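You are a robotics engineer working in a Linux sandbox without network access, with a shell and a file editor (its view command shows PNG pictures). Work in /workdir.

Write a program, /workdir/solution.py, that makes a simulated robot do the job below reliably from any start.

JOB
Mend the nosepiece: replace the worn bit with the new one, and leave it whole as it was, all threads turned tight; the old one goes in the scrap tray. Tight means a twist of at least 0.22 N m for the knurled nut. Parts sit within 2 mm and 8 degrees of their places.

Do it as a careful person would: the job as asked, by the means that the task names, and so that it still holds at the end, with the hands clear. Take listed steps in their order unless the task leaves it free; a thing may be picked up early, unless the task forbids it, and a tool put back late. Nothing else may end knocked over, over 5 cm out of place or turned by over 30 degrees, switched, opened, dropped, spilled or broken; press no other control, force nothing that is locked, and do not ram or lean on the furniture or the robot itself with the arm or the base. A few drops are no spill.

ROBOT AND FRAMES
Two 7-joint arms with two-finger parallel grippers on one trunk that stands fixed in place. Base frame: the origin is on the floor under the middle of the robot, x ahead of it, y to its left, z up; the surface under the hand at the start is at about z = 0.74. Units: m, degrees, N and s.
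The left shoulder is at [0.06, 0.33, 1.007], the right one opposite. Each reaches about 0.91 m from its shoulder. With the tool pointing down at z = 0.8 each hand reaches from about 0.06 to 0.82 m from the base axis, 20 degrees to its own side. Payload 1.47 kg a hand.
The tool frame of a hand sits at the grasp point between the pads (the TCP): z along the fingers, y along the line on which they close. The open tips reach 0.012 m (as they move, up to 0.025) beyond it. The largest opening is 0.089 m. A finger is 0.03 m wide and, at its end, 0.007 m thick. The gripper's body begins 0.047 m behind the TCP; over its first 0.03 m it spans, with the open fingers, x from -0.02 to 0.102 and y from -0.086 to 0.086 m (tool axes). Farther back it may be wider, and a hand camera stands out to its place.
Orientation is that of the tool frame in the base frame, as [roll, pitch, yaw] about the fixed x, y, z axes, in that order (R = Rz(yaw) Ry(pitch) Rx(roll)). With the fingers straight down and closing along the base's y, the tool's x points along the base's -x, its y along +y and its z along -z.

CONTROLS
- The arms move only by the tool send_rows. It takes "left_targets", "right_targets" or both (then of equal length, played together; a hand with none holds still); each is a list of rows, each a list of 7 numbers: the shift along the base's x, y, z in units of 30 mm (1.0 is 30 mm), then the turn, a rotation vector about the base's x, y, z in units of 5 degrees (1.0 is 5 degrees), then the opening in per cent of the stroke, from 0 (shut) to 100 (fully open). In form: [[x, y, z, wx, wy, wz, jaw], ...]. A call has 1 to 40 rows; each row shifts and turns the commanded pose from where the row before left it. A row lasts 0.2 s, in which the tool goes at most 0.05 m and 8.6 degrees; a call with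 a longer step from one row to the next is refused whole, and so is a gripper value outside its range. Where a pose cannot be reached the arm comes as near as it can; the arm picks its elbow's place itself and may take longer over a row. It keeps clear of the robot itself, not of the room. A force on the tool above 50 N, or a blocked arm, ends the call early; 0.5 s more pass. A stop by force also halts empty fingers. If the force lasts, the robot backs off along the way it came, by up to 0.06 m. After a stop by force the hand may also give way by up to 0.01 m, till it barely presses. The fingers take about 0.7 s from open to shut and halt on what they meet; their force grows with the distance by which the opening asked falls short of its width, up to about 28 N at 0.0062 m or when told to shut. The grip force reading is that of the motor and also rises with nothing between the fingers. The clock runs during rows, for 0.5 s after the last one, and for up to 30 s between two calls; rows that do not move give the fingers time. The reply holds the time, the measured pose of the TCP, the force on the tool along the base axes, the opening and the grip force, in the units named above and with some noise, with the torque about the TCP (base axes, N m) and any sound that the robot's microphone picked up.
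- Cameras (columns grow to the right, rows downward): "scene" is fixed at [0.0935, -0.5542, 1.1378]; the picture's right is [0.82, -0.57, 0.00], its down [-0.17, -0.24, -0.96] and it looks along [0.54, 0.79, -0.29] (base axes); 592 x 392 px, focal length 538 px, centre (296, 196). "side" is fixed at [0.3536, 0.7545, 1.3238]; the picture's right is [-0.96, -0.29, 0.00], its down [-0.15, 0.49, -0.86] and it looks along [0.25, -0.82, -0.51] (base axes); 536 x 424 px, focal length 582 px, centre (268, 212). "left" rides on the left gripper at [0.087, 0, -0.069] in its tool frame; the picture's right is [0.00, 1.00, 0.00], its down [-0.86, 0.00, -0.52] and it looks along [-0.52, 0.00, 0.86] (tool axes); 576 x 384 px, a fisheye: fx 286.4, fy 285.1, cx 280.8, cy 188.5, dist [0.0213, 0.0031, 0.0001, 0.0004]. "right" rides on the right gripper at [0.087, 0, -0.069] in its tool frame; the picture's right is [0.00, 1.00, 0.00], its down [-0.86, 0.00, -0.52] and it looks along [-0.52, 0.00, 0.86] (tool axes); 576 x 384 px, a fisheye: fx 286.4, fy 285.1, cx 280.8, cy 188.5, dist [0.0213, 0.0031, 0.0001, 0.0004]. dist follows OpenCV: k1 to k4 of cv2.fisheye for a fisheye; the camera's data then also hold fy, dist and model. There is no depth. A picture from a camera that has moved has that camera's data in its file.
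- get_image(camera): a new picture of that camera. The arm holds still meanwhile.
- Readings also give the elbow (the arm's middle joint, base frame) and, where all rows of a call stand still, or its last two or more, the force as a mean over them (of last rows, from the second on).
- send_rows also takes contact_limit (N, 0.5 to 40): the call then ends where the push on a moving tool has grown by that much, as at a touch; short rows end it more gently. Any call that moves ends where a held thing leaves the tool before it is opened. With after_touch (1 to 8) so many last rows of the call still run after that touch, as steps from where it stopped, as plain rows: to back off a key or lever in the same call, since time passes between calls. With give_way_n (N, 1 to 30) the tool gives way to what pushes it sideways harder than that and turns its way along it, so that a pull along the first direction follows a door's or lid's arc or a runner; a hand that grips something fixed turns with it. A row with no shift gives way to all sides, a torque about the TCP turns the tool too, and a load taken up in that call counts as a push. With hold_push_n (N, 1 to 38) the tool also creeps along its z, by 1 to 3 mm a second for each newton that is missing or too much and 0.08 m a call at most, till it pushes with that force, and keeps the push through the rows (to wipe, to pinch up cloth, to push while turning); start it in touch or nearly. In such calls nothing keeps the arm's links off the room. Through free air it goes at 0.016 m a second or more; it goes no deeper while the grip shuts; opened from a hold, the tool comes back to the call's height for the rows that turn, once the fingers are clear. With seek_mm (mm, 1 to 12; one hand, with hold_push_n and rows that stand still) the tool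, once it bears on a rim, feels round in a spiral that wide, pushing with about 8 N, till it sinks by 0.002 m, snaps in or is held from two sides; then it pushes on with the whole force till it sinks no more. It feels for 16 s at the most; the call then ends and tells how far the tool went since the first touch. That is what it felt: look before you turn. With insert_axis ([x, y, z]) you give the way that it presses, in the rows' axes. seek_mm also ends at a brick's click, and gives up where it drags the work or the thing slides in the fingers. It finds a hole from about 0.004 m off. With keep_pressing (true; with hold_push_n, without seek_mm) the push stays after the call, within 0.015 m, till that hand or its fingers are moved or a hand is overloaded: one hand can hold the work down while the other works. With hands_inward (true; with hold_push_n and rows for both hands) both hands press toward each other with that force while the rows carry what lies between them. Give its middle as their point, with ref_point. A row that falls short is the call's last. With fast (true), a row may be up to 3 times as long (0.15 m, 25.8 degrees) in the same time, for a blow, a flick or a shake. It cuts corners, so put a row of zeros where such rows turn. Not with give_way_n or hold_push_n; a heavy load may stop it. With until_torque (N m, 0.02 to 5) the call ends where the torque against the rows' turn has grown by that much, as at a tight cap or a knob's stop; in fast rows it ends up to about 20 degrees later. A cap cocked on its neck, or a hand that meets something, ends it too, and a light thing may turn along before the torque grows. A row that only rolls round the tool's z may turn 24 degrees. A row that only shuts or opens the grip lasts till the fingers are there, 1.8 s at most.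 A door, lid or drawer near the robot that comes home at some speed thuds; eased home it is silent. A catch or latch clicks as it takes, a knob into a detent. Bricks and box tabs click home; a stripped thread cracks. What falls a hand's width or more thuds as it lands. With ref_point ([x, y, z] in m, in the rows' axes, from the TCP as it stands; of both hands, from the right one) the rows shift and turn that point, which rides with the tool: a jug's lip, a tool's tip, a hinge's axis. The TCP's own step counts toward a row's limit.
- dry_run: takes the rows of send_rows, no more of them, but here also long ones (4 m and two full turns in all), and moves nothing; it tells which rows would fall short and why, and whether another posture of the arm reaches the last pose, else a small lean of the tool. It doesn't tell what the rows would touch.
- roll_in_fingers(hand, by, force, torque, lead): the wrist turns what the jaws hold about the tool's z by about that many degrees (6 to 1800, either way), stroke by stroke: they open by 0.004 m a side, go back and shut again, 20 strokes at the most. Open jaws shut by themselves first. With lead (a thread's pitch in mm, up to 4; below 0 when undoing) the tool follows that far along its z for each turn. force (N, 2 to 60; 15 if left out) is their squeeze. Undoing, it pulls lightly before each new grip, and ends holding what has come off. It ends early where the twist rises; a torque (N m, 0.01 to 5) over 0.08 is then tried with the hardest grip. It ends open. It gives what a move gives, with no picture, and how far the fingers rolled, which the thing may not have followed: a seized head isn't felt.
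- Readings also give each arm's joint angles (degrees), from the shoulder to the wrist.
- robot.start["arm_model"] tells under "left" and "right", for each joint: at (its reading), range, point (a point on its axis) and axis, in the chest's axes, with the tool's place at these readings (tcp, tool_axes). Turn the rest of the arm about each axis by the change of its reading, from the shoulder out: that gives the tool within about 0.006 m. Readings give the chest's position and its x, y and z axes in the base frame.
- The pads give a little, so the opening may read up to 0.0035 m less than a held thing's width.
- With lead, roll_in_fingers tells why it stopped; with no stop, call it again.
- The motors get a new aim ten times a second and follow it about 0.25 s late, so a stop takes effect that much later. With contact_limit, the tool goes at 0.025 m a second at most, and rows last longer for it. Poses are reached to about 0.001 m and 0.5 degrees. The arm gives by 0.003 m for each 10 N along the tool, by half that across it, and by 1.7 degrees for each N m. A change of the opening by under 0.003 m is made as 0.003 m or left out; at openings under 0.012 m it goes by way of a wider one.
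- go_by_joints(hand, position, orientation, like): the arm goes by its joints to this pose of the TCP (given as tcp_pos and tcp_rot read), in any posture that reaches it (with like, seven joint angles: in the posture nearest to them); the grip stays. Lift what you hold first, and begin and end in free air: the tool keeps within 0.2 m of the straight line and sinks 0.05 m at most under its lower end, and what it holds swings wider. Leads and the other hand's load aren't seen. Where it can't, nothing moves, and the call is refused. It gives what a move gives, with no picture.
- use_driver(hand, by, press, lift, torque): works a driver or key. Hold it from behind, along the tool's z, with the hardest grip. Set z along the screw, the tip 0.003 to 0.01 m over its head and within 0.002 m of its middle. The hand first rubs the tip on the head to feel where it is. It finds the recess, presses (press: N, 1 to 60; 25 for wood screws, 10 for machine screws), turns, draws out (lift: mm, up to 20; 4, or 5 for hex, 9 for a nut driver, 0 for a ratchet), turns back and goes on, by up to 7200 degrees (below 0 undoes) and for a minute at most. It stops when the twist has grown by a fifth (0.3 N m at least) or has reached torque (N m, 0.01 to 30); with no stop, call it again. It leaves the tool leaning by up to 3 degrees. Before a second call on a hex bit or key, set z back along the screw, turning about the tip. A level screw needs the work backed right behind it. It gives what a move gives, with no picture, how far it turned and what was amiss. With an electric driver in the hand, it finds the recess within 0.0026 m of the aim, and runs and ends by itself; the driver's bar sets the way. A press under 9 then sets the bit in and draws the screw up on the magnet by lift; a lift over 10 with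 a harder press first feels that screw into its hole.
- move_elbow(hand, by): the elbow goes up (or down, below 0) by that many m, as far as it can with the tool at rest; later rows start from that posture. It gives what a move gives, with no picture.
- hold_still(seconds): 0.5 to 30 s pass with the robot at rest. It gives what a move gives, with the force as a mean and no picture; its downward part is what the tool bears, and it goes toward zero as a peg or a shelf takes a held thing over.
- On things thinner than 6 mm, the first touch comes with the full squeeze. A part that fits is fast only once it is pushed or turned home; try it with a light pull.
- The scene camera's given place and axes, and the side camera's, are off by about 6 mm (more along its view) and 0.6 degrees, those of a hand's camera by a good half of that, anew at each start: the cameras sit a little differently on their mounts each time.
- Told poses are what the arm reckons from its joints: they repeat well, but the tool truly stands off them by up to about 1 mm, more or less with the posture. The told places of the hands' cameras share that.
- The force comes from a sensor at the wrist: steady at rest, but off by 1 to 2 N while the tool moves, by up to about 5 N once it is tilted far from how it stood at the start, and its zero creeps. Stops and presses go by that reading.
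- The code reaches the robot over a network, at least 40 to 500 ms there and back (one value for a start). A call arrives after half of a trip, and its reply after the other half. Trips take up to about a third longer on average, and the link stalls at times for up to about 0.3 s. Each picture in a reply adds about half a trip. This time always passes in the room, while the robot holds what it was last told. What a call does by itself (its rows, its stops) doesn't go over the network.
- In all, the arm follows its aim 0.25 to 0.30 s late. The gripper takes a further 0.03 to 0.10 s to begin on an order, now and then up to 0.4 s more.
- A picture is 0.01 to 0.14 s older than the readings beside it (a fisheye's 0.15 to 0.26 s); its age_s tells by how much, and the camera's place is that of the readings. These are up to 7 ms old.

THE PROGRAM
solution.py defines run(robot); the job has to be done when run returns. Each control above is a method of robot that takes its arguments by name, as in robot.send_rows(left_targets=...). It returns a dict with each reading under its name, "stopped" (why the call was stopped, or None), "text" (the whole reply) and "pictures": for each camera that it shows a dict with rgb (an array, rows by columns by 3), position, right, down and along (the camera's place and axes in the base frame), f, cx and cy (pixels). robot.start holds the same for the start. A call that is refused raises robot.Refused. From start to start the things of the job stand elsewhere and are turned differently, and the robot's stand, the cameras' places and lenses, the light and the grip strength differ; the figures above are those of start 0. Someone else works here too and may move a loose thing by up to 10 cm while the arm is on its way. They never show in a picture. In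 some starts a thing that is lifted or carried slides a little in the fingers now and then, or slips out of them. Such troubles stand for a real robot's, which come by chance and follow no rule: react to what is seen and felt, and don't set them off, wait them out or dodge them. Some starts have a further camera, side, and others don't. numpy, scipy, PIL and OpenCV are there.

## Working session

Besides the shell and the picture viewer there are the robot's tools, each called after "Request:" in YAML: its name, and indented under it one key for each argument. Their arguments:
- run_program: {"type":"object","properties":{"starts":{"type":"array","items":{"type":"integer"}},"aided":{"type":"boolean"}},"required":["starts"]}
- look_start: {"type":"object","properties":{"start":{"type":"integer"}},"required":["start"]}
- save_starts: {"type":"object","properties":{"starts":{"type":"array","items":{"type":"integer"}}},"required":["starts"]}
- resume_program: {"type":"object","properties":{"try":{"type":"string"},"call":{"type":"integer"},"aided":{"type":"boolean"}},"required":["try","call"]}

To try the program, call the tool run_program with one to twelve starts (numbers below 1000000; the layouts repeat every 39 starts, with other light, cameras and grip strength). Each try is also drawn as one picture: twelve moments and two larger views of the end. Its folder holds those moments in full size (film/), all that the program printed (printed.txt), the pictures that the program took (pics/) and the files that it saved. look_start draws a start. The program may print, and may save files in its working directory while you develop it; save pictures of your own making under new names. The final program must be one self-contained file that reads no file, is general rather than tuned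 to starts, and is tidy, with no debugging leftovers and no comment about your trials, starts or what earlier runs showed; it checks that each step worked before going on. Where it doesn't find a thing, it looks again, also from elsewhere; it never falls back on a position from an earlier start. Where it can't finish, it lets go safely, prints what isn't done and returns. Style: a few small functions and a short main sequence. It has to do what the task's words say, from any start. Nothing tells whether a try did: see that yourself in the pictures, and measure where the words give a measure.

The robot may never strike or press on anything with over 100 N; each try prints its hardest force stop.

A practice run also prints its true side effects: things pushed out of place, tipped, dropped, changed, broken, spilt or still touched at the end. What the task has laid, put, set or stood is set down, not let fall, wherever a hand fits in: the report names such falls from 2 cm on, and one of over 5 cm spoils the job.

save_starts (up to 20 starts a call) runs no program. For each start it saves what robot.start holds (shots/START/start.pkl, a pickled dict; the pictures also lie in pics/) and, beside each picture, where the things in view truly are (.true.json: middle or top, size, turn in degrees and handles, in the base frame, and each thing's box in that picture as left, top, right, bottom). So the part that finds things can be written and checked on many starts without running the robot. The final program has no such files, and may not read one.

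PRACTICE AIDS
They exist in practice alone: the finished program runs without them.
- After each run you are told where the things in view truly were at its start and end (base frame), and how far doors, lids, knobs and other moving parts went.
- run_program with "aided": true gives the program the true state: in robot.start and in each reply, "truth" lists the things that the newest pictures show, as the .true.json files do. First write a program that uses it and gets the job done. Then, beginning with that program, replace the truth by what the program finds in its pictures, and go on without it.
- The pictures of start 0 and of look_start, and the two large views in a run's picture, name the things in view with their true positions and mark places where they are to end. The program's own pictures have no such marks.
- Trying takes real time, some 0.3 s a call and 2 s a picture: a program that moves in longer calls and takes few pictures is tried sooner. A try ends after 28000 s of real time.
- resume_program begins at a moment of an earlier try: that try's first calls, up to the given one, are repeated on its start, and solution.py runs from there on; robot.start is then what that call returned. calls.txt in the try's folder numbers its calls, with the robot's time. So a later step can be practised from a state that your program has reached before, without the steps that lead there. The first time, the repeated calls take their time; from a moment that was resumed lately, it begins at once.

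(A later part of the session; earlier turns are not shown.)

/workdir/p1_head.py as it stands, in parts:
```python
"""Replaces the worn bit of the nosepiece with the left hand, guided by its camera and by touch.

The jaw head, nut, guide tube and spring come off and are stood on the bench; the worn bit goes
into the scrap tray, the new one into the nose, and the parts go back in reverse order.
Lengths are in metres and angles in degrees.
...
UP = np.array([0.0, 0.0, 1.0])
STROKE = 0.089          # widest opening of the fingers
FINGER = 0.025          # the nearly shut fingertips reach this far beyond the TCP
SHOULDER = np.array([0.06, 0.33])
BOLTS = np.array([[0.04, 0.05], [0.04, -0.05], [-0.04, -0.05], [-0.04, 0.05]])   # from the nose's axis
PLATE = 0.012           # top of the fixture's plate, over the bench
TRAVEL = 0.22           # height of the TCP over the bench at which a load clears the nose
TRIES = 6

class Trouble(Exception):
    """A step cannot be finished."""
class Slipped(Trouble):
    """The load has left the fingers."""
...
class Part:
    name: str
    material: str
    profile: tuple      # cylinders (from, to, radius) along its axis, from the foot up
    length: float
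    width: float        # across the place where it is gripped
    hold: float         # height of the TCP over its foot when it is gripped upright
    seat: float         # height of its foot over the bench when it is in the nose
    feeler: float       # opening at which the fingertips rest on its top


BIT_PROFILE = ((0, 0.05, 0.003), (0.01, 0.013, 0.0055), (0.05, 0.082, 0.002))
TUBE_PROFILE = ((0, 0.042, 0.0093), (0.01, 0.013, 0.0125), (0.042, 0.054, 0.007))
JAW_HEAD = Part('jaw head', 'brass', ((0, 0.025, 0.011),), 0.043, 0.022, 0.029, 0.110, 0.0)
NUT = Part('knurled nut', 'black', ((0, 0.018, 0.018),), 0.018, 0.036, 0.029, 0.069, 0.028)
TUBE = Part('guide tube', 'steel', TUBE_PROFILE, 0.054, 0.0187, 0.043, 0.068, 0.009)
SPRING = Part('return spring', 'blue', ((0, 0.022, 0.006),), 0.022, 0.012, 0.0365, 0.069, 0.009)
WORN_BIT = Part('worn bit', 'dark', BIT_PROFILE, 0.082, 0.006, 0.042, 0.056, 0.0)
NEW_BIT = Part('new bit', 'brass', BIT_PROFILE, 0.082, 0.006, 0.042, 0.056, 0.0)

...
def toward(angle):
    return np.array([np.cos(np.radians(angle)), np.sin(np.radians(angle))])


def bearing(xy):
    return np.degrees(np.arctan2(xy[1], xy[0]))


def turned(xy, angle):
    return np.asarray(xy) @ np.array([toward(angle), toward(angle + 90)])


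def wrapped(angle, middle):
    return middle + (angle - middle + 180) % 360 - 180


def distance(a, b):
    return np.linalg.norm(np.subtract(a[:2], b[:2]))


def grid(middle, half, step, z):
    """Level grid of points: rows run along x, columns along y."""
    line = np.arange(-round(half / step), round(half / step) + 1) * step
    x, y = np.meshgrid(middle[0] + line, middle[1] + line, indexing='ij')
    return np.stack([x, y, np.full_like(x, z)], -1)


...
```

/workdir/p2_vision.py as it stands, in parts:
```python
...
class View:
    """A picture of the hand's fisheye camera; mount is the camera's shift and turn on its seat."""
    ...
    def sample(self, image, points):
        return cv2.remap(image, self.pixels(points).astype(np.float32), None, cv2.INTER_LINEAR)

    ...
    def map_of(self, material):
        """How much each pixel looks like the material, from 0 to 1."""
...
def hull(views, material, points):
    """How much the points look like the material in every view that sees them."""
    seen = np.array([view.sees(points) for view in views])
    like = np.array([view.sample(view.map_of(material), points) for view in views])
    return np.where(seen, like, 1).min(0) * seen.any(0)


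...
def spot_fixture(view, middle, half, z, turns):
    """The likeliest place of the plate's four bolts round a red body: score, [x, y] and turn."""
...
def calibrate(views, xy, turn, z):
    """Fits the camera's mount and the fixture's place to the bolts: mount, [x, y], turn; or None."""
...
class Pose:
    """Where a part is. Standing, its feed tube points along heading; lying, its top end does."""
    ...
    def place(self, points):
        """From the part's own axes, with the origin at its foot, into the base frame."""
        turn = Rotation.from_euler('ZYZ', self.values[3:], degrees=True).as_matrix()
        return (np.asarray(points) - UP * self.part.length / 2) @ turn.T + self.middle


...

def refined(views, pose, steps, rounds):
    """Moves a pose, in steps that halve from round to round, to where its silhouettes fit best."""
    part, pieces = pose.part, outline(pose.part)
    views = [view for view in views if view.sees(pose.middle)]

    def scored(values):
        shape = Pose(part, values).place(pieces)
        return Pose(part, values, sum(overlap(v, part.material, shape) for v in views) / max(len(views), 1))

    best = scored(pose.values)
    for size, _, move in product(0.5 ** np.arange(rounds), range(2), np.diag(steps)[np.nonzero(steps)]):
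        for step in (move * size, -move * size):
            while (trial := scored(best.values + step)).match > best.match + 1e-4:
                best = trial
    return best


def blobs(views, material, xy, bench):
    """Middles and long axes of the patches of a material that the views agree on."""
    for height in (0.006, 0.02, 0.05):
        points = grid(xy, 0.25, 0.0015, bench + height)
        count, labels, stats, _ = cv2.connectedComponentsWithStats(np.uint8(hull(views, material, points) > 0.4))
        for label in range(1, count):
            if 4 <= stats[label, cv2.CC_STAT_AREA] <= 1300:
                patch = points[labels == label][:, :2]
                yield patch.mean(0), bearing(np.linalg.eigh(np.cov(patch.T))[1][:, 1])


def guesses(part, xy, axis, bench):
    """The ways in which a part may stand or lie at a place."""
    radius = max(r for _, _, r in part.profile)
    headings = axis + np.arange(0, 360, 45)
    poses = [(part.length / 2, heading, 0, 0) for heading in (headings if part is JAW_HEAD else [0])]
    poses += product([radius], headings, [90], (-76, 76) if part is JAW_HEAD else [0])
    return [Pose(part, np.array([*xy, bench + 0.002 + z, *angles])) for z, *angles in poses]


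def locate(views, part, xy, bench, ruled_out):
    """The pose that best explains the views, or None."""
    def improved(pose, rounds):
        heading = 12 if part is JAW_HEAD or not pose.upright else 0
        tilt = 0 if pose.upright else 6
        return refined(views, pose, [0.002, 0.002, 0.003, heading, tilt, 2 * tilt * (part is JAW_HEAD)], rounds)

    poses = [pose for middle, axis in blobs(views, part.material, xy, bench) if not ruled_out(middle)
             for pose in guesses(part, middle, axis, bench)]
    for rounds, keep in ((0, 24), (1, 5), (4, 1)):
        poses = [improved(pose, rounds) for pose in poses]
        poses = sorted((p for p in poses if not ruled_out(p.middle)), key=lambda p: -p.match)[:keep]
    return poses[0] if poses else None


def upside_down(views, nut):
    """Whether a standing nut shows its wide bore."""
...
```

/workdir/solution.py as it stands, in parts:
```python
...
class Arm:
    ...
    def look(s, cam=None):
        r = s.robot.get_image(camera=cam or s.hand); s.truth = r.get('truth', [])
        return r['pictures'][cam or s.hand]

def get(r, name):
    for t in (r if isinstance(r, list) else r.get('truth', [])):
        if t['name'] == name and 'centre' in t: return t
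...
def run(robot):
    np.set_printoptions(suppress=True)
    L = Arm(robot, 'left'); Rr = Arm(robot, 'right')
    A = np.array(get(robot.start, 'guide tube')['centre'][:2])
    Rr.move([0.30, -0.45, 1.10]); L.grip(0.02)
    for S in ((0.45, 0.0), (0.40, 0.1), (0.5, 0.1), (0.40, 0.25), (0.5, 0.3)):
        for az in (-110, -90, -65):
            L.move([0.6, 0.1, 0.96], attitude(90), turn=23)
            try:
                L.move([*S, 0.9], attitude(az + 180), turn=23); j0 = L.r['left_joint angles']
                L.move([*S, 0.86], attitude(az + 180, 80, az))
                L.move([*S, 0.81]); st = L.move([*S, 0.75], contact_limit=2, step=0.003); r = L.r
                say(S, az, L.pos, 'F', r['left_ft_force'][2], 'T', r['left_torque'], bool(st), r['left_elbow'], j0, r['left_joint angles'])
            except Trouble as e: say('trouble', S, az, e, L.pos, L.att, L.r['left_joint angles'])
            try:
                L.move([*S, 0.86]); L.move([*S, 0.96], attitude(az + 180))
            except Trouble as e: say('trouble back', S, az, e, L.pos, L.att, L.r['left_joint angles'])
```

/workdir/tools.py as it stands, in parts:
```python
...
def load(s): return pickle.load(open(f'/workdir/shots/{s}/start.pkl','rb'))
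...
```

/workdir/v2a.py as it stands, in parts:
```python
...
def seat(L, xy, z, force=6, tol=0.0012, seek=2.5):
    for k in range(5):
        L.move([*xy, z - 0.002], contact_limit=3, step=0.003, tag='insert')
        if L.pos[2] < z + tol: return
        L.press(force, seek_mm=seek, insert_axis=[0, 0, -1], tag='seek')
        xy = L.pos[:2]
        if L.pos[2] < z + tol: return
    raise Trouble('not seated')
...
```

View /workdir/v/ring.png

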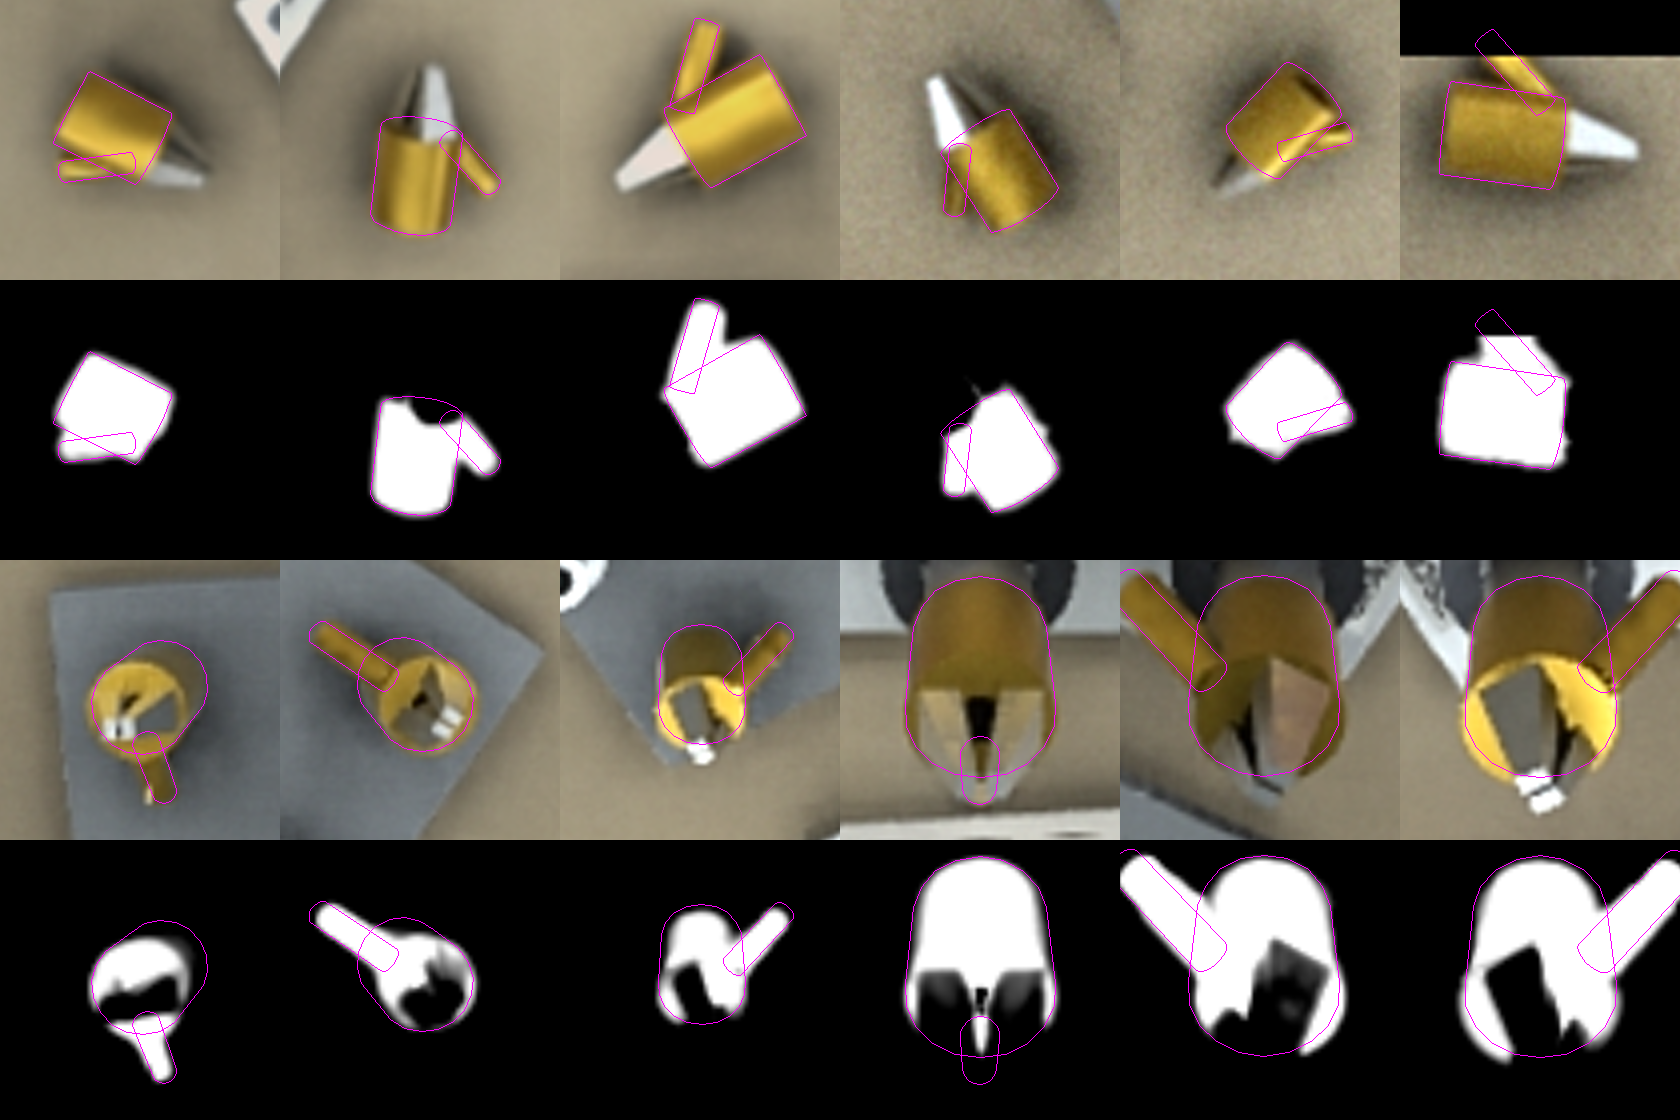

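```bash
cd /workdir; python3 - <<'E'
s=open('p1_head.py').read()
s=s.replace('''    feeler: float       # opening at which the fingertips rest on its top
''','''    feeler: float       # opening at which the fingertips rest on its top

    @property
    def radius(self):
        return max(radius for _, _, radius in self.profile)

    @property
    def middle(self):
        """Half the height of its coloured body."""
        return self.profile[-1][1] / 2
''').replace("0.029, 0.069, 0.028)","0.029, 0.069, 0.030)").replace("0.006, 0.042, 0.056","0.006, 0.050, 0.056")
open('p1_head.py','w').write(s)
s=open('p2_vision.py').read()
s=s.replace("UP * self.part.length / 2) @","UP * self.part.middle) @")
s=s.replace('''    radius = max(r for _, _, r in part.profile)
''','').replace("poses = [(part.length / 2,","poses = [(part.middle,").replace("product([radius]","product([part.radius]")
s=s.replace('''            while (trial := scored(best.values + step)).match > best.match + 1e-4:
                best = trial''','''            while (trial := scored(best.values + step)).match > best.match + 1e-4 and possible(trial):
                best = trial''')
s=s.replace('''    best = scored(pose.values)
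''','''    def possible(trial):
        return abs(trial.values[4] - 90 * (not pose.upright)) < 20 and trial.middle[2] > floor

    best = scored(pose.values)
''').replace("def refined(views, pose, steps, rounds):","def refined(views, pose, steps, rounds, floor=0.0):")
s=s.replace('''        return refined(views, pose, [0.002, 0.002, 0.003, heading, tilt, 2 * tilt * (part is JAW_HEAD)], rounds)''',
'''        steps = [0.002, 0.002, 0.003, heading, tilt, 2 * tilt * (part is JAW_HEAD)]
        return refined(views, pose, steps, rounds, bench + (part.middle if pose.upright else part.radius) - 0.004)''')
s=s.replace("def blobs(views, material, xy, bench):","def blobs(views, material, xy, half, bench):").replace("grid(xy, 0.25, 0.0015, bench + height)","grid(xy, half, 0.0015, bench + height)")
s=s.replace("def locate(views, part, xy, bench, ruled_out):","def locate(views, part, xy, half, bench, ruled_out):").replace("blobs(views, part.material, xy, bench)","blobs(views, part.material, xy, half, bench)")
s+='''def spot_tray(view, xy, bench):
    """The middle of the largest red patch, the sides of its rectangle and the first side's heading; or None."""
    points = grid(xy, 0.3, 0.002, bench + 0.028)
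    red = cv2.morphologyEx(np.uint8(hull([view], 'red', points) > 0.5), cv2.MORPH_CLOSE, np.ones((7, 7)))
    patches = cv2.findContours(red, cv2.RETR_EXTERNAL, cv2.CHAIN_APPROX_SIMPLE)[0]
    patch = max(patches, key=cv2.contourArea, default=None)
    if patch is None or cv2.contourArea(patch) < 750:
        return None
    middle, sides, heading = cv2.minAreaRect(np.float32(points[patch[:, 0, 1], patch[:, 0, 0], :2]))
    return np.array(middle), np.array(sides), heading


'''
open('p2_vision.py','w').write(s)
E
cat > p3_hand.py <<'E'
# ---------------------------------------------------------------- moving

def attitude(yaw=0.0, lean=0.0, direction=0.0):
    """Fingers down, turned by yaw (0: camera toward the robot), then pointing by lean toward direction."""
    return np.array([yaw, *toward(direction) * lean])


def rotation(att):
    return (Rotation.from_rotvec([att[2], -att[1], 0], degrees=True)
            * Rotation.from_euler('yz', [180, att[0]], degrees=True))


def lean_needed(xy):
    """The lean away from the left shoulder that brings a place within reach, and its direction."""
    return np.clip((distance(xy, SHOULDER) - 0.69) * 290, 0, 50), bearing(np.subtract(xy[:2], SHOULDER))


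def reaching(xy, yaw=0.0):
    return attitude(wrapped(yaw, 130), *lean_needed(xy))


class Hand:
    """One arm, moved in straight lines. It keeps track of the commanded pose and of what it holds."""

    def __init__(self, robot, side):
        self.robot, self.side, self.reading = robot, side, robot.start
        self.jaw, self.load = STROKE, None
        self.take_pose(0)

    @property
    def pos(self):
        return np.array(self.reading[self.side + '_tcp_pos'])

    @property
    def rot(self):
        return Rotation.from_euler('xyz', self.reading[self.side + '_tcp_rot'], degrees=True)

    @property
    def opening(self):
        return self.reading[self.side + '_opening']

    def take_pose(self, near_yaw):
        """Takes the measured pose for the commanded one, as it is after a stop."""
        fingers = self.rot.apply(UP)
        leaning = attitude(0, np.degrees(np.arccos(np.clip(-fingers[2], -1, 1))), bearing(fingers))
        yaw = -(rotation(leaning).inv() * self.rot).as_rotvec(degrees=True)[2]
        self.aim, self.att = self.pos, leaning + [wrapped(yaw, near_yaw), 0, 0]

    def send(self, rows, **limits):
        jaw = float(np.clip(self.jaw / STROKE * 100, 0, 100))
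        rows = [[*map(float, row), jaw] for row in rows]
        self.reading = self.robot.send_rows(**{self.side + '_targets': rows}, **limits)
        return self.reading['stopped']

    def check_load(self, stop):
        if self.load and ('left the tool' in (stop or '') or self.opening < 0.002):
            part, self.load = self.load, None
            raise Slipped(f'the {part.name} slipped out of the fingers')

    def move(self, to=None, att=None, step=0.03, turn=8.0, **limits):
        """Goes to a pose, by step and turn a row. Returns whether one of the limits ended the move."""
        to = self.aim if to is None else np.array(to, float)
        att = self.att if att is None else att
        for _ in range(12):
            shift, swing = to - self.aim, att - self.att
            rolls_only = np.linalg.norm(shift) < 0.004 and np.linalg.norm(swing[1:]) < 1
            angle = abs(swing[0]) + np.linalg.norm(swing[1:])
            count = int(max(np.linalg.norm(shift) / step, angle / (turn if rolls_only else min(turn, 8)))) + 1
            sent = min(count, 40)
            way = [rotation(self.att + swing * i / count) for i in range(sent + 1)]
            stop = self.send([[*shift / count / 0.03, *(b * a.inv()).as_rotvec(degrees=True) / 5]
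                              for a, b in zip(way, way[1:])], **limits)
            self.aim, self.att = self.aim + shift * sent / count, self.att + swing * sent / count
            astray = (np.linalg.norm(self.pos - self.aim) > 0.006
                      or (self.rot * way[-1].inv()).magnitude() > np.radians(4))
            if stop or astray:
                self.take_pose(self.att[0] - swing[0] * sent / count / 2)
            self.check_load(stop)
            if 'left the tool' in (stop or ''):
                continue
            if stop and limits:
                return True
            if stop or astray:
                raise Trouble(stop or 'the arm does not reach its pose')
            if sent == count:
                if np.linalg.norm(self.reading[self.side + '_ft_force']) < 2:
                    self.aim = to + 0.3 * (self.pos - to)
                return False
        raise Trouble('the arm does not reach its pose')

    def to_height(self, z, **options):
        return self.move([*self.aim[:2], z], **options)

    def grip(self, opening=0.0):
        self.jaw = opening
        self.send([[0] * 6])

    def let_go(self):
        self.load = None
        self.grip(self.opening + 0.016)

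    def seek(self, push, width_mm):
        """Presses down and feels round for a hole. Returns whether the load is then held from the sides."""
        stop = self.send([[0] * 6] * 5, hold_push_n=push, seek_mm=width_mm, insert_axis=[0, 0, -1])
        self.take_pose(self.att[0])
        self.check_load(stop)
        return stop is not None


E
cat > p4_job.py <<'E'
# ---------------------------------------------------------------- the workplace

class Job:
    """The working hand and what it has learnt of the workplace."""

    def __init__(self, robot):
        self.robot, self.hand = robot, Hand(robot, 'left')
        self.bench, self.bench_colour, self.mount = 0.74, None, np.zeros(6)
        self.nose = self.turn = self.feed_heading = self.posture = self.tray = None
        self.places = {}    # where each loose part was last seen or let go
        self.tops = {}      # height of each part's top in the whole nosepiece

    def look(self):
        self.hand.send([[0] * 6])
        picture = self.robot.get_image(camera='left')['pictures']['left']
        return View(picture, self.mount, self.bench_colour)

    def rise(self):
        if self.hand.aim[2] < self.bench + TRAVEL - 0.005:
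            self.hand.to_height(self.bench + TRAVEL, step=0.01 if self.hand.load else 0.02)

    def travel(self, xy, att=None, opening=None):
        """Rises, then goes over a place."""
        self.rise()
        if opening is not None:
            self.hand.jaw = opening
        self.hand.move([*xy[:2], self.bench + TRAVEL], att, step=0.02 if self.hand.load else 0.03, turn=23)

    def look_round(self, xy):
        """Three views of a place, from all sides."""
        views = []
        for yaw in (0, 120, 240) if self.hand.att[0] < 120 else (240, 120, 0):
            self.travel(xy, reaching(xy, yaw), STROKE)
            views.append(self.look())
        return views

    def lookouts(self, first):
        """Places from which to search: the given one, then others round the nose, the nearest first."""
        others = [self.nose + offset for offset in product((0.03, -0.12, -0.27), (-0.25, -0.1, 0.05, 0.2, 0.35))]
        others = [xy for xy in others if 0.35 < distance(xy, SHOULDER) < 0.8]
        return [first] + sorted(others, key=lambda xy: distance(xy, first))

    def on_plate(self, point, margin=0.0):
        return np.all(abs(turned(point[:2] - self.nose, -self.turn)) < BOLTS[0] + 0.01 + margin)


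def survey(job):
    """Finds the nosepiece, calibrates the camera on its plate and feels how high it stands."""
    hand = job.hand
    Hand(job.robot, 'right').move([0.3, -0.45, 1.1])
    for xy in np.array([[0.52, 0.1], [0.58, 0.25], [0.56, -0.05], [0.42, 0.1]]):
        hand.move([*xy, job.bench + 0.28], attitude())
        job.posture = hand.reading
        view = job.look()
        job.bench_colour = np.median(view.rgb[10:150, 100:-100].reshape(-1, 3), 0)
        score, xy, turn = spot_fixture(view, xy + [0.1, 0], 0.3, job.bench + PLATE, range(-45, 46, 3))
        if score < 0.6 or distance(xy, SHOULDER) > 0.71:
            continue
        views = job.look_round(xy)
        if fit := calibrate(views, xy, turn, job.bench + PLATE):
            job.mount, job.nose, job.turn = fit
            break
    else:
        raise Trouble('the nosepiece was not found')
    top = feel_top(job, JAW_HEAD, depth=0.03)
    if top is None:
        raise Trouble('the jaw head was not felt on the nosepiece')
    job.bench = top - JAW_HEAD.seat - JAW_HEAD.length
    job.mount, job.nose, job.turn = calibrate(views, job.nose, job.turn, job.bench + PLATE) or fit
    job.feed_heading = feed_heading(job, top)


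def feed_heading(job, top):
    """Which way the feed tube of the jaw head on the nose points."""
    views = job.look_round(job.nose)
    middle = [*job.nose, top - JAW_HEAD.length + JAW_HEAD.middle]
    poses = [refined(views, Pose(JAW_HEAD, np.r_[middle, heading, 0, 0]), [0, 0, 0, 12, 0, 0], 5)
             for heading in range(0, 360, 30)]
    return wrapped(max(poses, key=lambda pose: pose.match).heading, 130)


def find(job, part):
    """Looks for a loose part where it was last, then farther afield, and measures it from above."""
    def ruled_out(point):
        return (distance(point, job.nose) < 0.025 or distance(point, SHOULDER) > 0.87
                or part is TUBE and job.on_plate(point))

    for xy in job.lookouts(job.places[part]):
        views = job.look_round(xy)
        pose = locate(views, part, xy, 0.04, job.bench, ruled_out)
        if not convincing(pose):
            pose = locate(views, part, xy, 0.15, job.bench, ruled_out)
            if pose and pose.match > 0.25:
                xy, views = pose.middle[:2], job.look_round(pose.middle[:2])
                pose = locate(views, part, xy, 0.04, job.bench, ruled_out)
        if convincing(pose):
            job.places[part] = pose.middle[:2]
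            return pose, views
    raise Trouble(f'the {part.name} was not found')


def convincing(pose):
    return pose is not None and pose.match > (0.3 if pose.part.profile is BIT_PROFILE else 0.45)


def find_tray(job):
    for xy in job.lookouts(job.nose + [-0.1, -0.17] if job.tray is None else job.tray[0]):
        for _ in range(2):
            job.travel(xy, reaching(xy, 30), None if job.hand.load else STROKE)
            tray = spot_tray(job.look(), xy, job.bench)
            if tray is None:
                break
            xy = tray[0]
            if abs(np.sort(tray[1]) - [0.1, 0.13]).max() < 0.012:
                job.tray = tray
                return xy
    raise Trouble('the scrap tray was not found')


def free_spot(job, wish, before=0.045, beside=(0.045, 0.045)):
    """The place nearest to a wish where the bench is bare: so far before and behind, to the right and left."""
    cells = np.round(np.array([before, *beside]) / 0.005).astype(int)
    for xy in job.lookouts(wish):
        job.travel(xy)
        points = grid(xy, 0.35, 0.005, job.bench)
        bare = np.uint8(hull([job.look()], 'bench', points) > 0.5)
        room = cv2.erode(bare, np.ones((2 * cells[0] + 1, cells[1] + cells[2] + 1)), anchor=(cells[1], cells[0]))
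        spots = [p for p in points[room > 0][:, :2] if p[0] < job.nose[0] - 0.1 and not awkward(job, p)]
        if spots:
            return min(spots, key=lambda p: distance(p, wish))
    raise Trouble('there is no room on the bench')


def awkward(job, point):
    """Whether the hand cannot come straight down on a place with any turn."""
    return distance(point, job.nose) < 0.12 or distance(point, SHOULDER) > 0.7


def feel_top(job, part, depth=0.008):
    """The height of the part's top on the nose, felt with the fingertips; None if it is not there."""
    hand = job.hand
    job.travel(job.nose, attitude(), part.feeler)
    hand.grip(part.feeler)
    lowest = job.bench + part.seat + part.length - depth
    if not hand.move([*job.nose, lowest + FINGER], step=0.003, contact_limit=2.5):
        return None
    top = hand.pos[2] - FINGER
    hand.move([*job.nose, hand.pos[2] + 0.004])
    return top


# ---------------------------------------------------------------- handling loose parts

def close_on(job, part, point, att, width, touch_down=False):
    """Comes down with open fingers and grips. Returns whether something of that width is held.

    With touch_down the fingertips feel for what the part lies on and grip just over it.
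    Without a width, whatever the fingers catch will do.
    """
    hand = job.hand
    if distance(point, hand.aim) > 0.003 or np.linalg.norm(att - hand.att) > 3:
        job.travel(point, att, (width or 0.05) + 0.016)
    hand.grip((width or 0.05) + 0.016)
    if distance(point, job.nose) > 0.12:
        hand.move([*point[:2], max(point[2] + 0.06, job.bench + 0.12)], att)
    touched = hand.move(point - UP * 0.012 * touch_down, att, step=0.004, contact_limit=3)
    if touched and hand.pos[2] > point[2] + 0.006:
        return False
    if touch_down:
        hand.to_height(hand.pos[2] + 0.0008 + finger_reach(width or 0.01) - finger_reach(hand.opening))
    hand.grip()
    if abs(hand.opening - width) < 0.003 if width else hand.opening > 0.002:
        hand.load = part
        return True
    hand.let_go()
    return False


def finger_reach(opening):
    return np.interp(opening, [0.025, 0.036, 0.05, 0.065, STROKE], [0.0254, 0.0246, 0.023, 0.02, 0.0123])


def lift(job):
    job.hand.to_height(job.hand.aim[2] + 0.025, step=0.004)
    job.rise()


def set_down(job, xy):
    """Lowers the load over a place till it rests, and lets go."""
    hand = job.hand
    job.travel(xy)
    hand.to_height(job.bench + hand.load.length + FINGER + 0.02, step=0.02)
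    if not hand.to_height(job.bench + 0.01, step=0.003, contact_limit=2.5):
        raise Trouble('the bench was not felt')
    job.places[hand.load] = hand.pos[:2]
    hand.let_go()
    job.rise()


def park(job):
    row = {JAW_HEAD: 0.21, TUBE: 0.14, NUT: 0.07, SPRING: 0.0}
    wish = job.nose + ([-0.13, row[job.hand.load]] if job.hand.load in row else [-0.22, 0.05])
    set_down(job, free_spot(job, wish))


def bring_into_the_open(job, pose):
    """Takes a part, however it stands or lies, from beside the nose or from far off to the free bench."""
    point, direction = pose.middle.copy(), bearing(pose.middle[:2] - job.nose)
    lean, outward = lean_needed(point)
    if lean > 3:
        att = attitude(outward + 180, lean, outward)
    else:
        att = attitude(wrapped(direction + 180, 130))
        point[:2] += toward(direction) * 0.008
    tips = rotation(att).apply(UP) * FINGER
    point[2] = support(job, pose) + 0.015 * np.sin(np.radians(lean)) + 0.012 * pose.upright * (pose.part is TUBE)
    if close_on(job, pose.part, point - tips + UP * 0.003 * pose.upright, att, None, touch_down=not pose.upright):
        lift(job)
        park(job)


def support(job, pose):
    """Height of what a part rests on."""
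    z = pose.middle[2] - (pose.part.middle if pose.upright else pose.part.radius)
    return job.bench if z < job.bench + 0.005 else z


def pick_lying(job, pose, along, width):
    """Grips a lying part so far from its foot, with the camera toward its top end."""
    point = pose.place([0.008 * (pose.part is JAW_HEAD), 0, along])
    point[2] = support(job, pose) + FINGER
    return close_on(job, pose.part, point, attitude(wrapped(pose.heading + 180, 130)), width, touch_down=True)


def restore_posture(job):
    home = job.posture
    job.rise()
    job.hand.reading = job.robot.go_by_joints(hand='left', position=home['left_tcp_pos'],
                                              orientation=home['left_tcp_rot'], like=home['left_joint angles'])
    job.hand.take_pose(0)


def tip_over(job):
    """Sets the load down with the fingers nearly level, so that it is turned by a right angle."""
    hand, part = job.hand, job.hand.load
    lift(job)
    job.travel(hand.aim, attitude(0 if hand.att[0] < 90 else 180))
    spot = free_spot(job, job.nose + [-0.25, -0.02], 0.085, (0.05, 0.22))
    job.travel(spot, attitude(TIP_DIRECTION + 180))
    hand.move([*spot, job.bench + 0.13], attitude(TIP_DIRECTION + 180, 80 if part is TUBE else 72, TIP_DIRECTION))
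    set_down(job, hand.aim)
    restore_posture(job)


def pick_standing(job, pose):
    part = pose.part
    point = np.r_[pose.middle[:2], support(job, pose) + part.hold]
    return close_on(job, part, point, reaching(point, pose.heading), part.width)


def fetch(job, part):
    """Finds a part and grips it upright; one that has fallen is first stood up again."""
    for _ in range(2 * TRIES):
        pose, views = find(job, part)
        if awkward(job, pose.middle):
            bring_into_the_open(job, pose)
        elif not pose.upright:
            if part is NUT:     # a nut that has been tipped from upside down has its top this way
                pose.values[3] = TIP_DIRECTION + wrapped(2 * (pose.heading - TIP_DIRECTION), 0) / 2
            if pick_lying(job, pose, 0.033 if part is TUBE else 0.017, 0.038 if part is JAW_HEAD else part.width):
                tip_over(job)
        elif pick_standing(job, pose):
            if not (part is NUT and upside_down(views, pose)):
                return lift(job)
            tip_over(job)
    raise Trouble(f'the {part.name} could not be picked up')


def fetch_new_bit(job):
    """Grips the new bit. Returns the attitude that holds it upright, and its foot in the tool's axes."""
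    hand = job.hand
    for _ in range(TRIES):
        pose, _ = find(job, NEW_BIT)
        if pose.upright:
            lean, outward = lean_needed(pose.middle)
            lean, foot = max(lean, 30), np.r_[pose.middle[:2], job.bench + 0.008]
            att = attitude(outward + 180, lean, outward)
            held = close_on(job, NEW_BIT, foot + UP * 0.042 - rotation(att).apply(UP) * 0.012, att, NEW_BIT.width)
            outward = lean_needed(job.nose)[1]
        elif awkward(job, pose.middle):
            bring_into_the_open(job, pose)
            continue
        else:
            held = pick_lying(job, pose, 0.045, NEW_BIT.width)
            lean, outward, foot = 90, -75, np.r_[pose.place([0, 0, 0])[:2], support(job, pose) + 0.004]
        if held:
            foot = hand.rot.inv().apply(foot - hand.pos) * [1, 0, 1]
            lift(job)
            if abs(hand.opening - NEW_BIT.width) < 0.0012:
                return attitude(outward + 180, lean, outward), foot
            park(job)
    raise Trouble('the new bit could not be picked up')


# ---------------------------------------------------------------- work on the nose

def grip_on_nose(job, part, top):
    yaw = feed_heading(job, top) if part is JAW_HEAD else 0
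    return close_on(job, part, np.r_[job.nose, top - part.length + part.hold], attitude(yaw), part.width)


def unscrew(job):
    """Turns the gripped nut in half turns till a light pull takes it off its thread."""
    hand, z = job.hand, job.hand.aim[2]
    for _ in range(14):
        hand.move([*job.nose, z + 0.001], attitude(180), turn=15)
        if not hand.to_height(z + 0.011, step=0.002, contact_limit=5):
            return
        hand.load, z = None, min(z + 0.0006, job.bench + NUT.seat + NUT.hold)
        hand.grip(NUT.width + 0.01)
        hand.move([*job.nose, z], attitude(0), turn=23)
        hand.grip()
        hand.load = NUT
    raise Trouble('the nut does not come off')


def tighten(job):
    """Runs the loose nut down its thread, then turns it slowly to well over the twist asked."""
    hand, z = job.hand, job.bench + NUT.seat + NUT.hold

    def stroke(start, end, torque, turn):
        hand.grip(NUT.width + 0.01)
        hand.move([*job.nose, z], attitude(start), turn=23)
        hand.grip()
        return hand.move([*job.nose, z - 0.001], attitude(end), turn=turn, until_torque=torque)

    for _ in range(14):
        if stroke(180, 0, 0.1, 10):
            break
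        z = max(z - 0.00075, job.tops[NUT] - NUT.length + NUT.hold)
    tight = any(stroke(90, 20, 0.32, 2) for _ in range(3))
    hand.let_go()
    top = feel_top(job, NUT)
    if not tight or top is None or abs(top - job.tops[NUT]) > 0.0015:
        raise Trouble('the nut did not come tight on its seat')


def spring_stayed(job):
    view = job.look()
    side = (view.eye[:2] - job.nose) / distance(view.eye, job.nose) * SPRING.radius
    points = np.array([[[*job.nose + side, job.bench + SPRING.seat + s] for s in np.linspace(0.012, 0.02, 9)]])
    return view.sample(view.map_of('blue'), points).mean() > 0.3


def draw_tube(job):
    """Twists the gripped tube up off the spring, which otherwise tends to come along inside it."""
    hand, z = job.hand, job.hand.aim[2]
    for _ in range(TRIES):
        hand.move([*job.nose, z + 0.028], attitude(180), step=0.0012)
        hand.move([*job.nose, z + 0.045], attitude(0))
        if spring_stayed(job):
            return
        insert(job, np.r_[job.nose, z])
    raise Trouble('the spring does not stay behind when the guide tube is drawn')


def insert(job, goal):
    """Lowers the load till the TCP is at the goal, feeling round for the hole where it bears on a rim."""
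    hand = job.hand
    push = {JAW_HEAD: 20, SPRING: 3}.get(hand.load, 6)
    xy = goal[:2]
    for width_mm in (2.5, 2.5, 4, 6):
        hand.move([*xy, goal[2] - 0.002], step=0.003, contact_limit=3)
        bears_at = hand.pos[2]
        if bears_at < goal[2] + 0.0015 and hand.load is not JAW_HEAD:
            return
        held = hand.seek(push, width_mm)
        if hand.pos[2] < goal[2] + 0.0015 or held and hand.pos[2] > bears_at - 0.002:
            return
        xy = hand.pos[:2]


def persisting(job, part, attempt):
    """Repeats an attempt till it returns True; after a slip, the part is sought under the hand."""
    for _ in range(TRIES):
        try:
            if attempt():
                return
        except Slipped as slip:
            print(f'{slip}; picking it up again')
            job.places[part] = job.hand.pos[:2]
            job.hand.grip(part.width + 0.016)
            if np.linalg.norm(job.hand.att[1:]) > 55:
                restore_posture(job)
    raise Trouble(f'the {part.name} could not be put in its place')


def take_off(job, part):
    def attempt():
        top = feel_top(job, part)
        if top is None and part not in job.tops:
            raise Trouble(f'the {part.name} is not on the nose')
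        job.tops.setdefault(part, top)
        if top is None:
            fetch(job, part)
        elif not grip_on_nose(job, part, top):
            return False
        else:
            {NUT: unscrew, TUBE: draw_tube}.get(part, lift)(job)
        job.rise()
        job.travel(job.hand.aim, attitude())
        park(job)
        return True

    persisting(job, part, attempt)


def put_on(job, part):
    """Brings a part onto the nose, and feels that it sits as high as before (the nut: on its thread's start)."""
    hand, tried = job.hand, []
    seated = job.bench + NUT.seat + NUT.length if part is NUT else job.tops.get(part, job.tops[WORN_BIT])

    def attempt():
        top = feel_top(job, part) if tried else None
        tried.append(top)
        att, foot = attitude(job.feed_heading if part is JAW_HEAD else 0), UP * part.hold
        if top is not None:
            if abs(top - seated) < 0.0015 and (part is not JAW_HEAD or abs(feed_heading(job, top) - att[0]) < 4):
                return True
            if not grip_on_nose(job, part, top):
                return False
            hand.to_height(hand.aim[2] + 0.012, step=0.003)
            hand.move(att=att)
        elif part is NEW_BIT:
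            att, foot = fetch_new_bit(job)
        else:
            fetch(job, part)
        goal = np.r_[job.nose, job.bench + part.seat] - rotation(att).apply(foot)
        if top is None:
            job.travel(goal, att)
        job.places[part] = job.nose
        insert(job, goal)
        hand.let_go()
        if np.linalg.norm(att[1:]) > 55:
            restore_posture(job)
        return False

    job.places.setdefault(part, job.nose + [0.04, -0.1])
    persisting(job, part, attempt)


def in_tray(job, pose):
    middle, sides, heading = job.tray
    ends = pose.place([[0, 0, 0], [0, 0, pose.part.length]])
    return np.all(abs(turned(ends[:, :2] - middle, -heading)) < sides / 2) and ends[:, 2].max() < job.bench + 0.024


def scrap_worn_bit(job):
    """Draws the worn bit with the hand leaning one way and lays it in the tray with it leaning the other."""
    hand, laid = job.hand, []

    def attempt():
        top = None if laid else feel_top(job, WORN_BIT)
        job.tops.setdefault(WORN_BIT, top)
        if top is not None:
            att, beyond, lean = attitude(0, 45, 0), 0.016, 40
            point = np.r_[job.nose, top - 0.04] - rotation(att).apply(UP) * beyond
            if not close_on(job, WORN_BIT, point, att, WORN_BIT.width):
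                return False
        else:
            pose, _ = find(job, WORN_BIT)
            find_tray(job)
            if in_tray(job, pose):
                return True
            if awkward(job, pose.middle):
                return bring_into_the_open(job, pose)
            if not pick_lying(job, pose, 0.036, WORN_BIT.width):
                return False
            beyond, lean = 0.021, 0
        lift(job)
        tray = find_tray(job)
        att = attitude(120, max(lean, lean_needed(tray)[0]), -60)
        spot = tray - rotation(att).apply(UP)[:2] * beyond
        job.travel(spot, att)
        set_down(job, spot)
        laid.append(spot)
        return False

    job.places[WORN_BIT] = job.nose
    persisting(job, WORN_BIT, attempt)


def withdraw(job):
    """Puts down whatever is still held and takes the hand out of the way."""
    for action in (lambda: job.hand.load and park(job), lambda: job.travel([0.45, 0.25], attitude(), STROKE)):
        try:
            action()
        except (Trouble, job.robot.Refused) as trouble:
            print(f'While withdrawing: {trouble}')


def run(robot):
    job = Job(robot)
    stack = (JAW_HEAD, NUT, TUBE, SPRING)
    steps = [('find the nosepiece', survey),
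             *[(f'take off the {part.name}', take_off, part) for part in stack],
             ('lay the worn bit in the scrap tray', scrap_worn_bit),
             *[(f'put on the {part.name}', put_on, part) for part in (NEW_BIT, SPRING, TUBE, NUT)],
             ('tighten the nut', tighten),
             ('put on the jaw head', put_on, JAW_HEAD)]
    for done, (_, step, *arguments) in enumerate(steps):
        try:
            step(job, *arguments)
        except (Trouble, robot.Refused) as trouble:
            print(f'Stopped: {trouble}. Not done: ' + '; '.join(name for name, *_ in steps[done:]) + '.')
            break
    else:
        print('The nosepiece is mended and the worn bit lies in the scrap tray.')
    withdraw(job)
E
sed -i 's/^TRIES = 6/TIP_DIRECTION = -100    # where the fingers point when they are laid level to stand a part up\nTRIES = 6/' p1_head.py
cat > dev.py <<'E'

# ================= development only =================
import pickle as _pickle, builtins as _b, functools as _ft, time as _time, random as _random
np.set_printoptions(suppress=True, precision=4, linewidth=250)
_log = open('log.txt', 'w'); _S = dict(truth={}, t=0, n=0, finds=[], job=None, depth=0)
def _p(*a): _b.print(*a, file=_log, flush=True)
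def print(*a): _b.print(*a); _p('SAY', *a)
_NAMES = ('jaw head', 'knurled nut', 'guide tube', 'return spring', 'worn bit', 'new bit', 'scrap tray')
def _tr(name):
    t = _S['truth'].get(name)
    return t and f"{name} {t['centre']} y{t['yaw']} t{t['tilt']} @{t['at']}"
class _Robot:
    def __init__(s, r): s.r = r; s.start = r.start; s.Refused = r.Refused; s.note(r.start)
    def note(s, r):
        for t in r.get('truth', []):
            if 'centre' in t and t['name'] in _NAMES: _S['truth'][t['name']] = {**t, 'at': r.get('time_s', _S['t'])}
    def get_image(s, **k):
        r = s.r.get_image(**k); _S['n'] += 1; s.note(r); return r
    def show(s, tag, r):
        _S['n'] += 1; _S['t'] = r['time_s']
        ex = [l[:160] for l in r['text'].split('\n') if l and not l.startswith(('left', 'right', 'chest', 'time_s', 'truth'))]
        j = _S['job']; att = ''
        if j: 
            h = Hand.__new__(Hand); h.side = 'left'; h.reading = r; h.take_pose(130); att = np.round(h.att, 1)
        _p('  ' * _S['depth'], f"#{_S['n']} {r['time_s']}", tag, r['left_tcp_pos'], att, 'F', r['left_ft_force'], 'Tz', r['left_torque'][2], 'op', r['left_opening'], r['left_gripper_force'], ex or '')
    def send_rows(s, **k):
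        rows = k.get('left_targets'); j = _S['job']
        if rows and j and j.hand.load and INJECT: k = _inject(j, k)
        r = s.r.send_rows(**k)
        s.show(f"{len(rows or [])}r " + ' '.join(f'{a}={b}' for a, b in k.items() if 'targets' not in a and a != 'insert_axis'), r); return r
    def go_by_joints(s, **k):
        r = s.r.go_by_joints(**k); s.show('joints', r); _p(r['left_joint angles']); return r
INJECT = {}
def _inject(job, k):
    """Opens the fingers part way through a free move, to practise the recovery."""
    rows = k['left_targets']; name = job.hand.load.name; d = np.array(rows)[:, :3].sum(0) * 0.03
    if len(k) == 1 and INJECT.get(name, 0) > 0 and np.linalg.norm(d[:2]) > 0.05 and _rng.random() < _S['rate']:
        INJECT[name] -= 1; i = _rng.randrange(1, len(rows))
        _p('INJECT', name, i, len(rows)); w = min(100, (job.hand.opening + 0.012) / STROKE * 100)
        k = dict(left_targets=[r if n < i else r[:6] + [w] for n, r in enumerate(rows[:i + 2])] + [[0] * 7] * 3)
    return k
def _wrap(name):
    f = globals()[name]
    @_ft.wraps(f)
    def g(job, *a, **k):
        _p('  ' * _S['depth'], '>', name, *[getattr(x, 'name', None) or getattr(getattr(x, 'part', None), 'name', None) or (x if not callable(x) else '') for x in a]); _S['depth'] += 1
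        try: r = f(job, *a, **k)
        except Exception as e: _p('  ' * _S['depth'], '! ', name, repr(e)); raise
        finally: _S['depth'] -= 1
        if name == 'survey': _p('SURVEY', job.nose, job.turn, job.bench, job.mount, job.feed_heading, job.bench_colour, _tr('guide tube'))
        elif name in ('feel_top', 'feed_heading', 'find_tray', 'free_spot', 'close_on', 'spring_stayed'): _p('  ' * _S['depth'], '<', name, r, _tr('scrap tray') if name == 'find_tray' else _tr('jaw head') if name == 'feed_heading' else _tr('return spring') if name == 'spring_stayed' else '')
        elif name == 'tighten': job.look(); _p('TIGHT', _tr('knurled nut'))
        return r
    globals()[name] = g
for _n in 'survey feed_heading find find_tray free_spot feel_top close_on set_down bring_into_the_open tip_over fetch fetch_new_bit unscrew tighten spring_stayed draw_tube insert take_off put_on scrap_worn_bit withdraw'.split(): _wrap(_n)
_locate = locate
def locate(views, part, xy, half, bench, ruled_out):
    t0 = _time.time(); p = _locate(views, part, xy, half, bench, ruled_out); t = _S['truth'].get(part.name); j = _S['job']
    e = p and t and np.round((p.place([0.008 * (part is JAW_HEAD), 0, part.length / 2]) - t['centre']) * 1000, 1)
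    _p('LOCATE', part.name, half, p and f'm {p.match:.2f} {p.values[:3]} {np.round(p.values[3:])}', 'err', e, _tr(part.name), f'{_time.time() - t0:.1f}s')
    _S['finds'].append(dict(part=part.name, pics=[v.picture for v in views], xy=np.array(xy), half=half, truth=dict(_S['truth']), t=_S['t'], mount=j.mount, bench=bench, colour=j.bench_colour, nose=j.nose, turn=j.turn))
    return p
_run, _Job = run, Job
class Job(_Job):
    def __init__(s, robot): _Job.__init__(s, robot); _S['job'] = s
def run(robot):
    global _rng
    _rng = _random.Random(str(robot.start['left_tcp_pos']) + str(robot.start['pictures']['left']['rgb'].sum()))
    if 'SETUP' in globals(): SETUP()
    try: _run(_Robot(robot))
    finally: _pickle.dump(_S['finds'], open('finds.pkl', 'wb'))
E
cat > build.sh <<'E'
#!/bin/bash
cd /workdir; cat p1_head.py p2_vision.py p3_hand.py p4_job.py > main.py
if [ "$1" = final ]; then cp main.py solution.py; else cat main.py dev.py $1 > solution.py; fi
python3 -c "import ast;ast.parse(open('solution.py').read())"; python3 -c "
from main import *
print(rotation(attitude()).as_euler('xyz',degrees=True), rotation(attitude(30,20,0)).as_matrix().round(2))"; wc -l main.py
E
chmod +x build.sh; ./build.sh
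```

```text
[1.80000000e+02 1.27222187e-14 1.80000000e+02] [[-0.81 -0.47  0.34]
 [-0.5   0.87  0.  ]
 [-0.3  -0.17 -0.94]]
978 main.py
```

Request:
run_program:
  starts: [0,3]
  aided: true

```text
start 0: the program ran to its end; ended at 341 s after 172 calls; force stops 0; side effects: none; picture: runs/025_start0/film.png
truly, at the start (base frame, m): new bit middle [0.672, -0.038, 0.789], turned -97.0 degrees; guide tube middle [0.633, 0.105, 0.835], turned -90.0 degrees; knurled nut middle [0.633, 0.105, 0.814], turned -90.0 degrees; jaw head middle [0.641, 0.105, 0.872], turned -90.0 degrees; scrap tray top [0.543, -0.095, 0.744], turned -90.0 degrees; scrap tray middle [0.543, -0.095, 0.754], turned -90.0 degrees
truly, at the end (base frame, m): new bit middle [0.672, -0.038, 0.789], turned -97.0 degrees; return spring middle [0.503, 0.105, 0.751], turned 146.0 degrees; guide tube middle [0.504, 0.244, 0.767], turned -90.0 degrees; knurled nut middle [0.504, 0.175, 0.749], turned -101.0 degrees; jaw head middle [0.511, 0.314, 0.761], turned -90.0 degrees; worn bit middle [0.54, -0.092, 0.748], turned 29.0 degrees; scrap tray top [0.543, -0.095, 0.744], turned -90.0 degrees; kitting board middle [0.633, 0.295, 0.748], turned -90.0 degrees; leaflet middle [0.841, 0.182, 0.873], turned -85.0 degrees; scrap tray middle [0.543, -0.095, 0.754], turned -90.0 degrees; kitting board middle [0.669, -0.063, 0.749], turned -97.0 degrees
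Stopped: the arm does not reach its pose. Not done: lay the worn bit in the scrap tray; put on the new bit; put on the return spring; put on the guide tube; put on the knurled nut; tighten the nut; put on the jaw head.

start 3: the program ran to its end; ended at 970 s after 451 calls; force stops 0; side effects: none; picture: runs/025_start3/film.png
truly, at the start (base frame, m): new bit middle [0.757, 0.037, 0.789], turned -80.0 degrees; guide tube middle [0.633, 0.055, 0.835], turned -90.0 degrees; knurled nut middle [0.633, 0.055, 0.814], turned -90.0 degrees; jaw head middle [0.641, 0.055, 0.872], turned -90.0 degrees; scrap tray top [0.543, -0.145, 0.744], turned -90.0 degrees; scrap tray middle [0.543, -0.145, 0.754], turned -90.0 degrees
truly, at the end (base frame, m): new bit middle [0.633, 0.055, 0.837], turned -84.0 degrees; return spring middle [0.633, 0.055, 0.82], turned -88.0 degrees; guide tube middle [0.633, 0.055, 0.835], turned -72.0 degrees; knurled nut middle [0.504, 0.125, 0.749], turned 105.0 degrees; jaw head middle [0.512, 0.264, 0.761], turned -90.0 degrees; worn bit middle [0.541, -0.145, 0.748], turned 30.0 degrees; scrap tray top [0.543, -0.145, 0.744], turned -90.0 degrees; kitting board middle [0.633, 0.245, 0.748], turned -90.0 degrees; kitting board middle [0.761, 0.013, 0.749], turned -80.0 degrees
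the jaw head slipped out of the fingers; picking it up again
the jaw head slipped out of the fingers; picking it up again
the jaw head slipped out of the fingers; picking it up again
the jaw head slipped out of the fingers; picking it up again
the knurled nut slipped out of the fingers; picking it up again
Stopped: the arm does not reach its pose. Not done: put on the guide tube; put on the knurled nut; tighten the nut; put on the jaw head.
```

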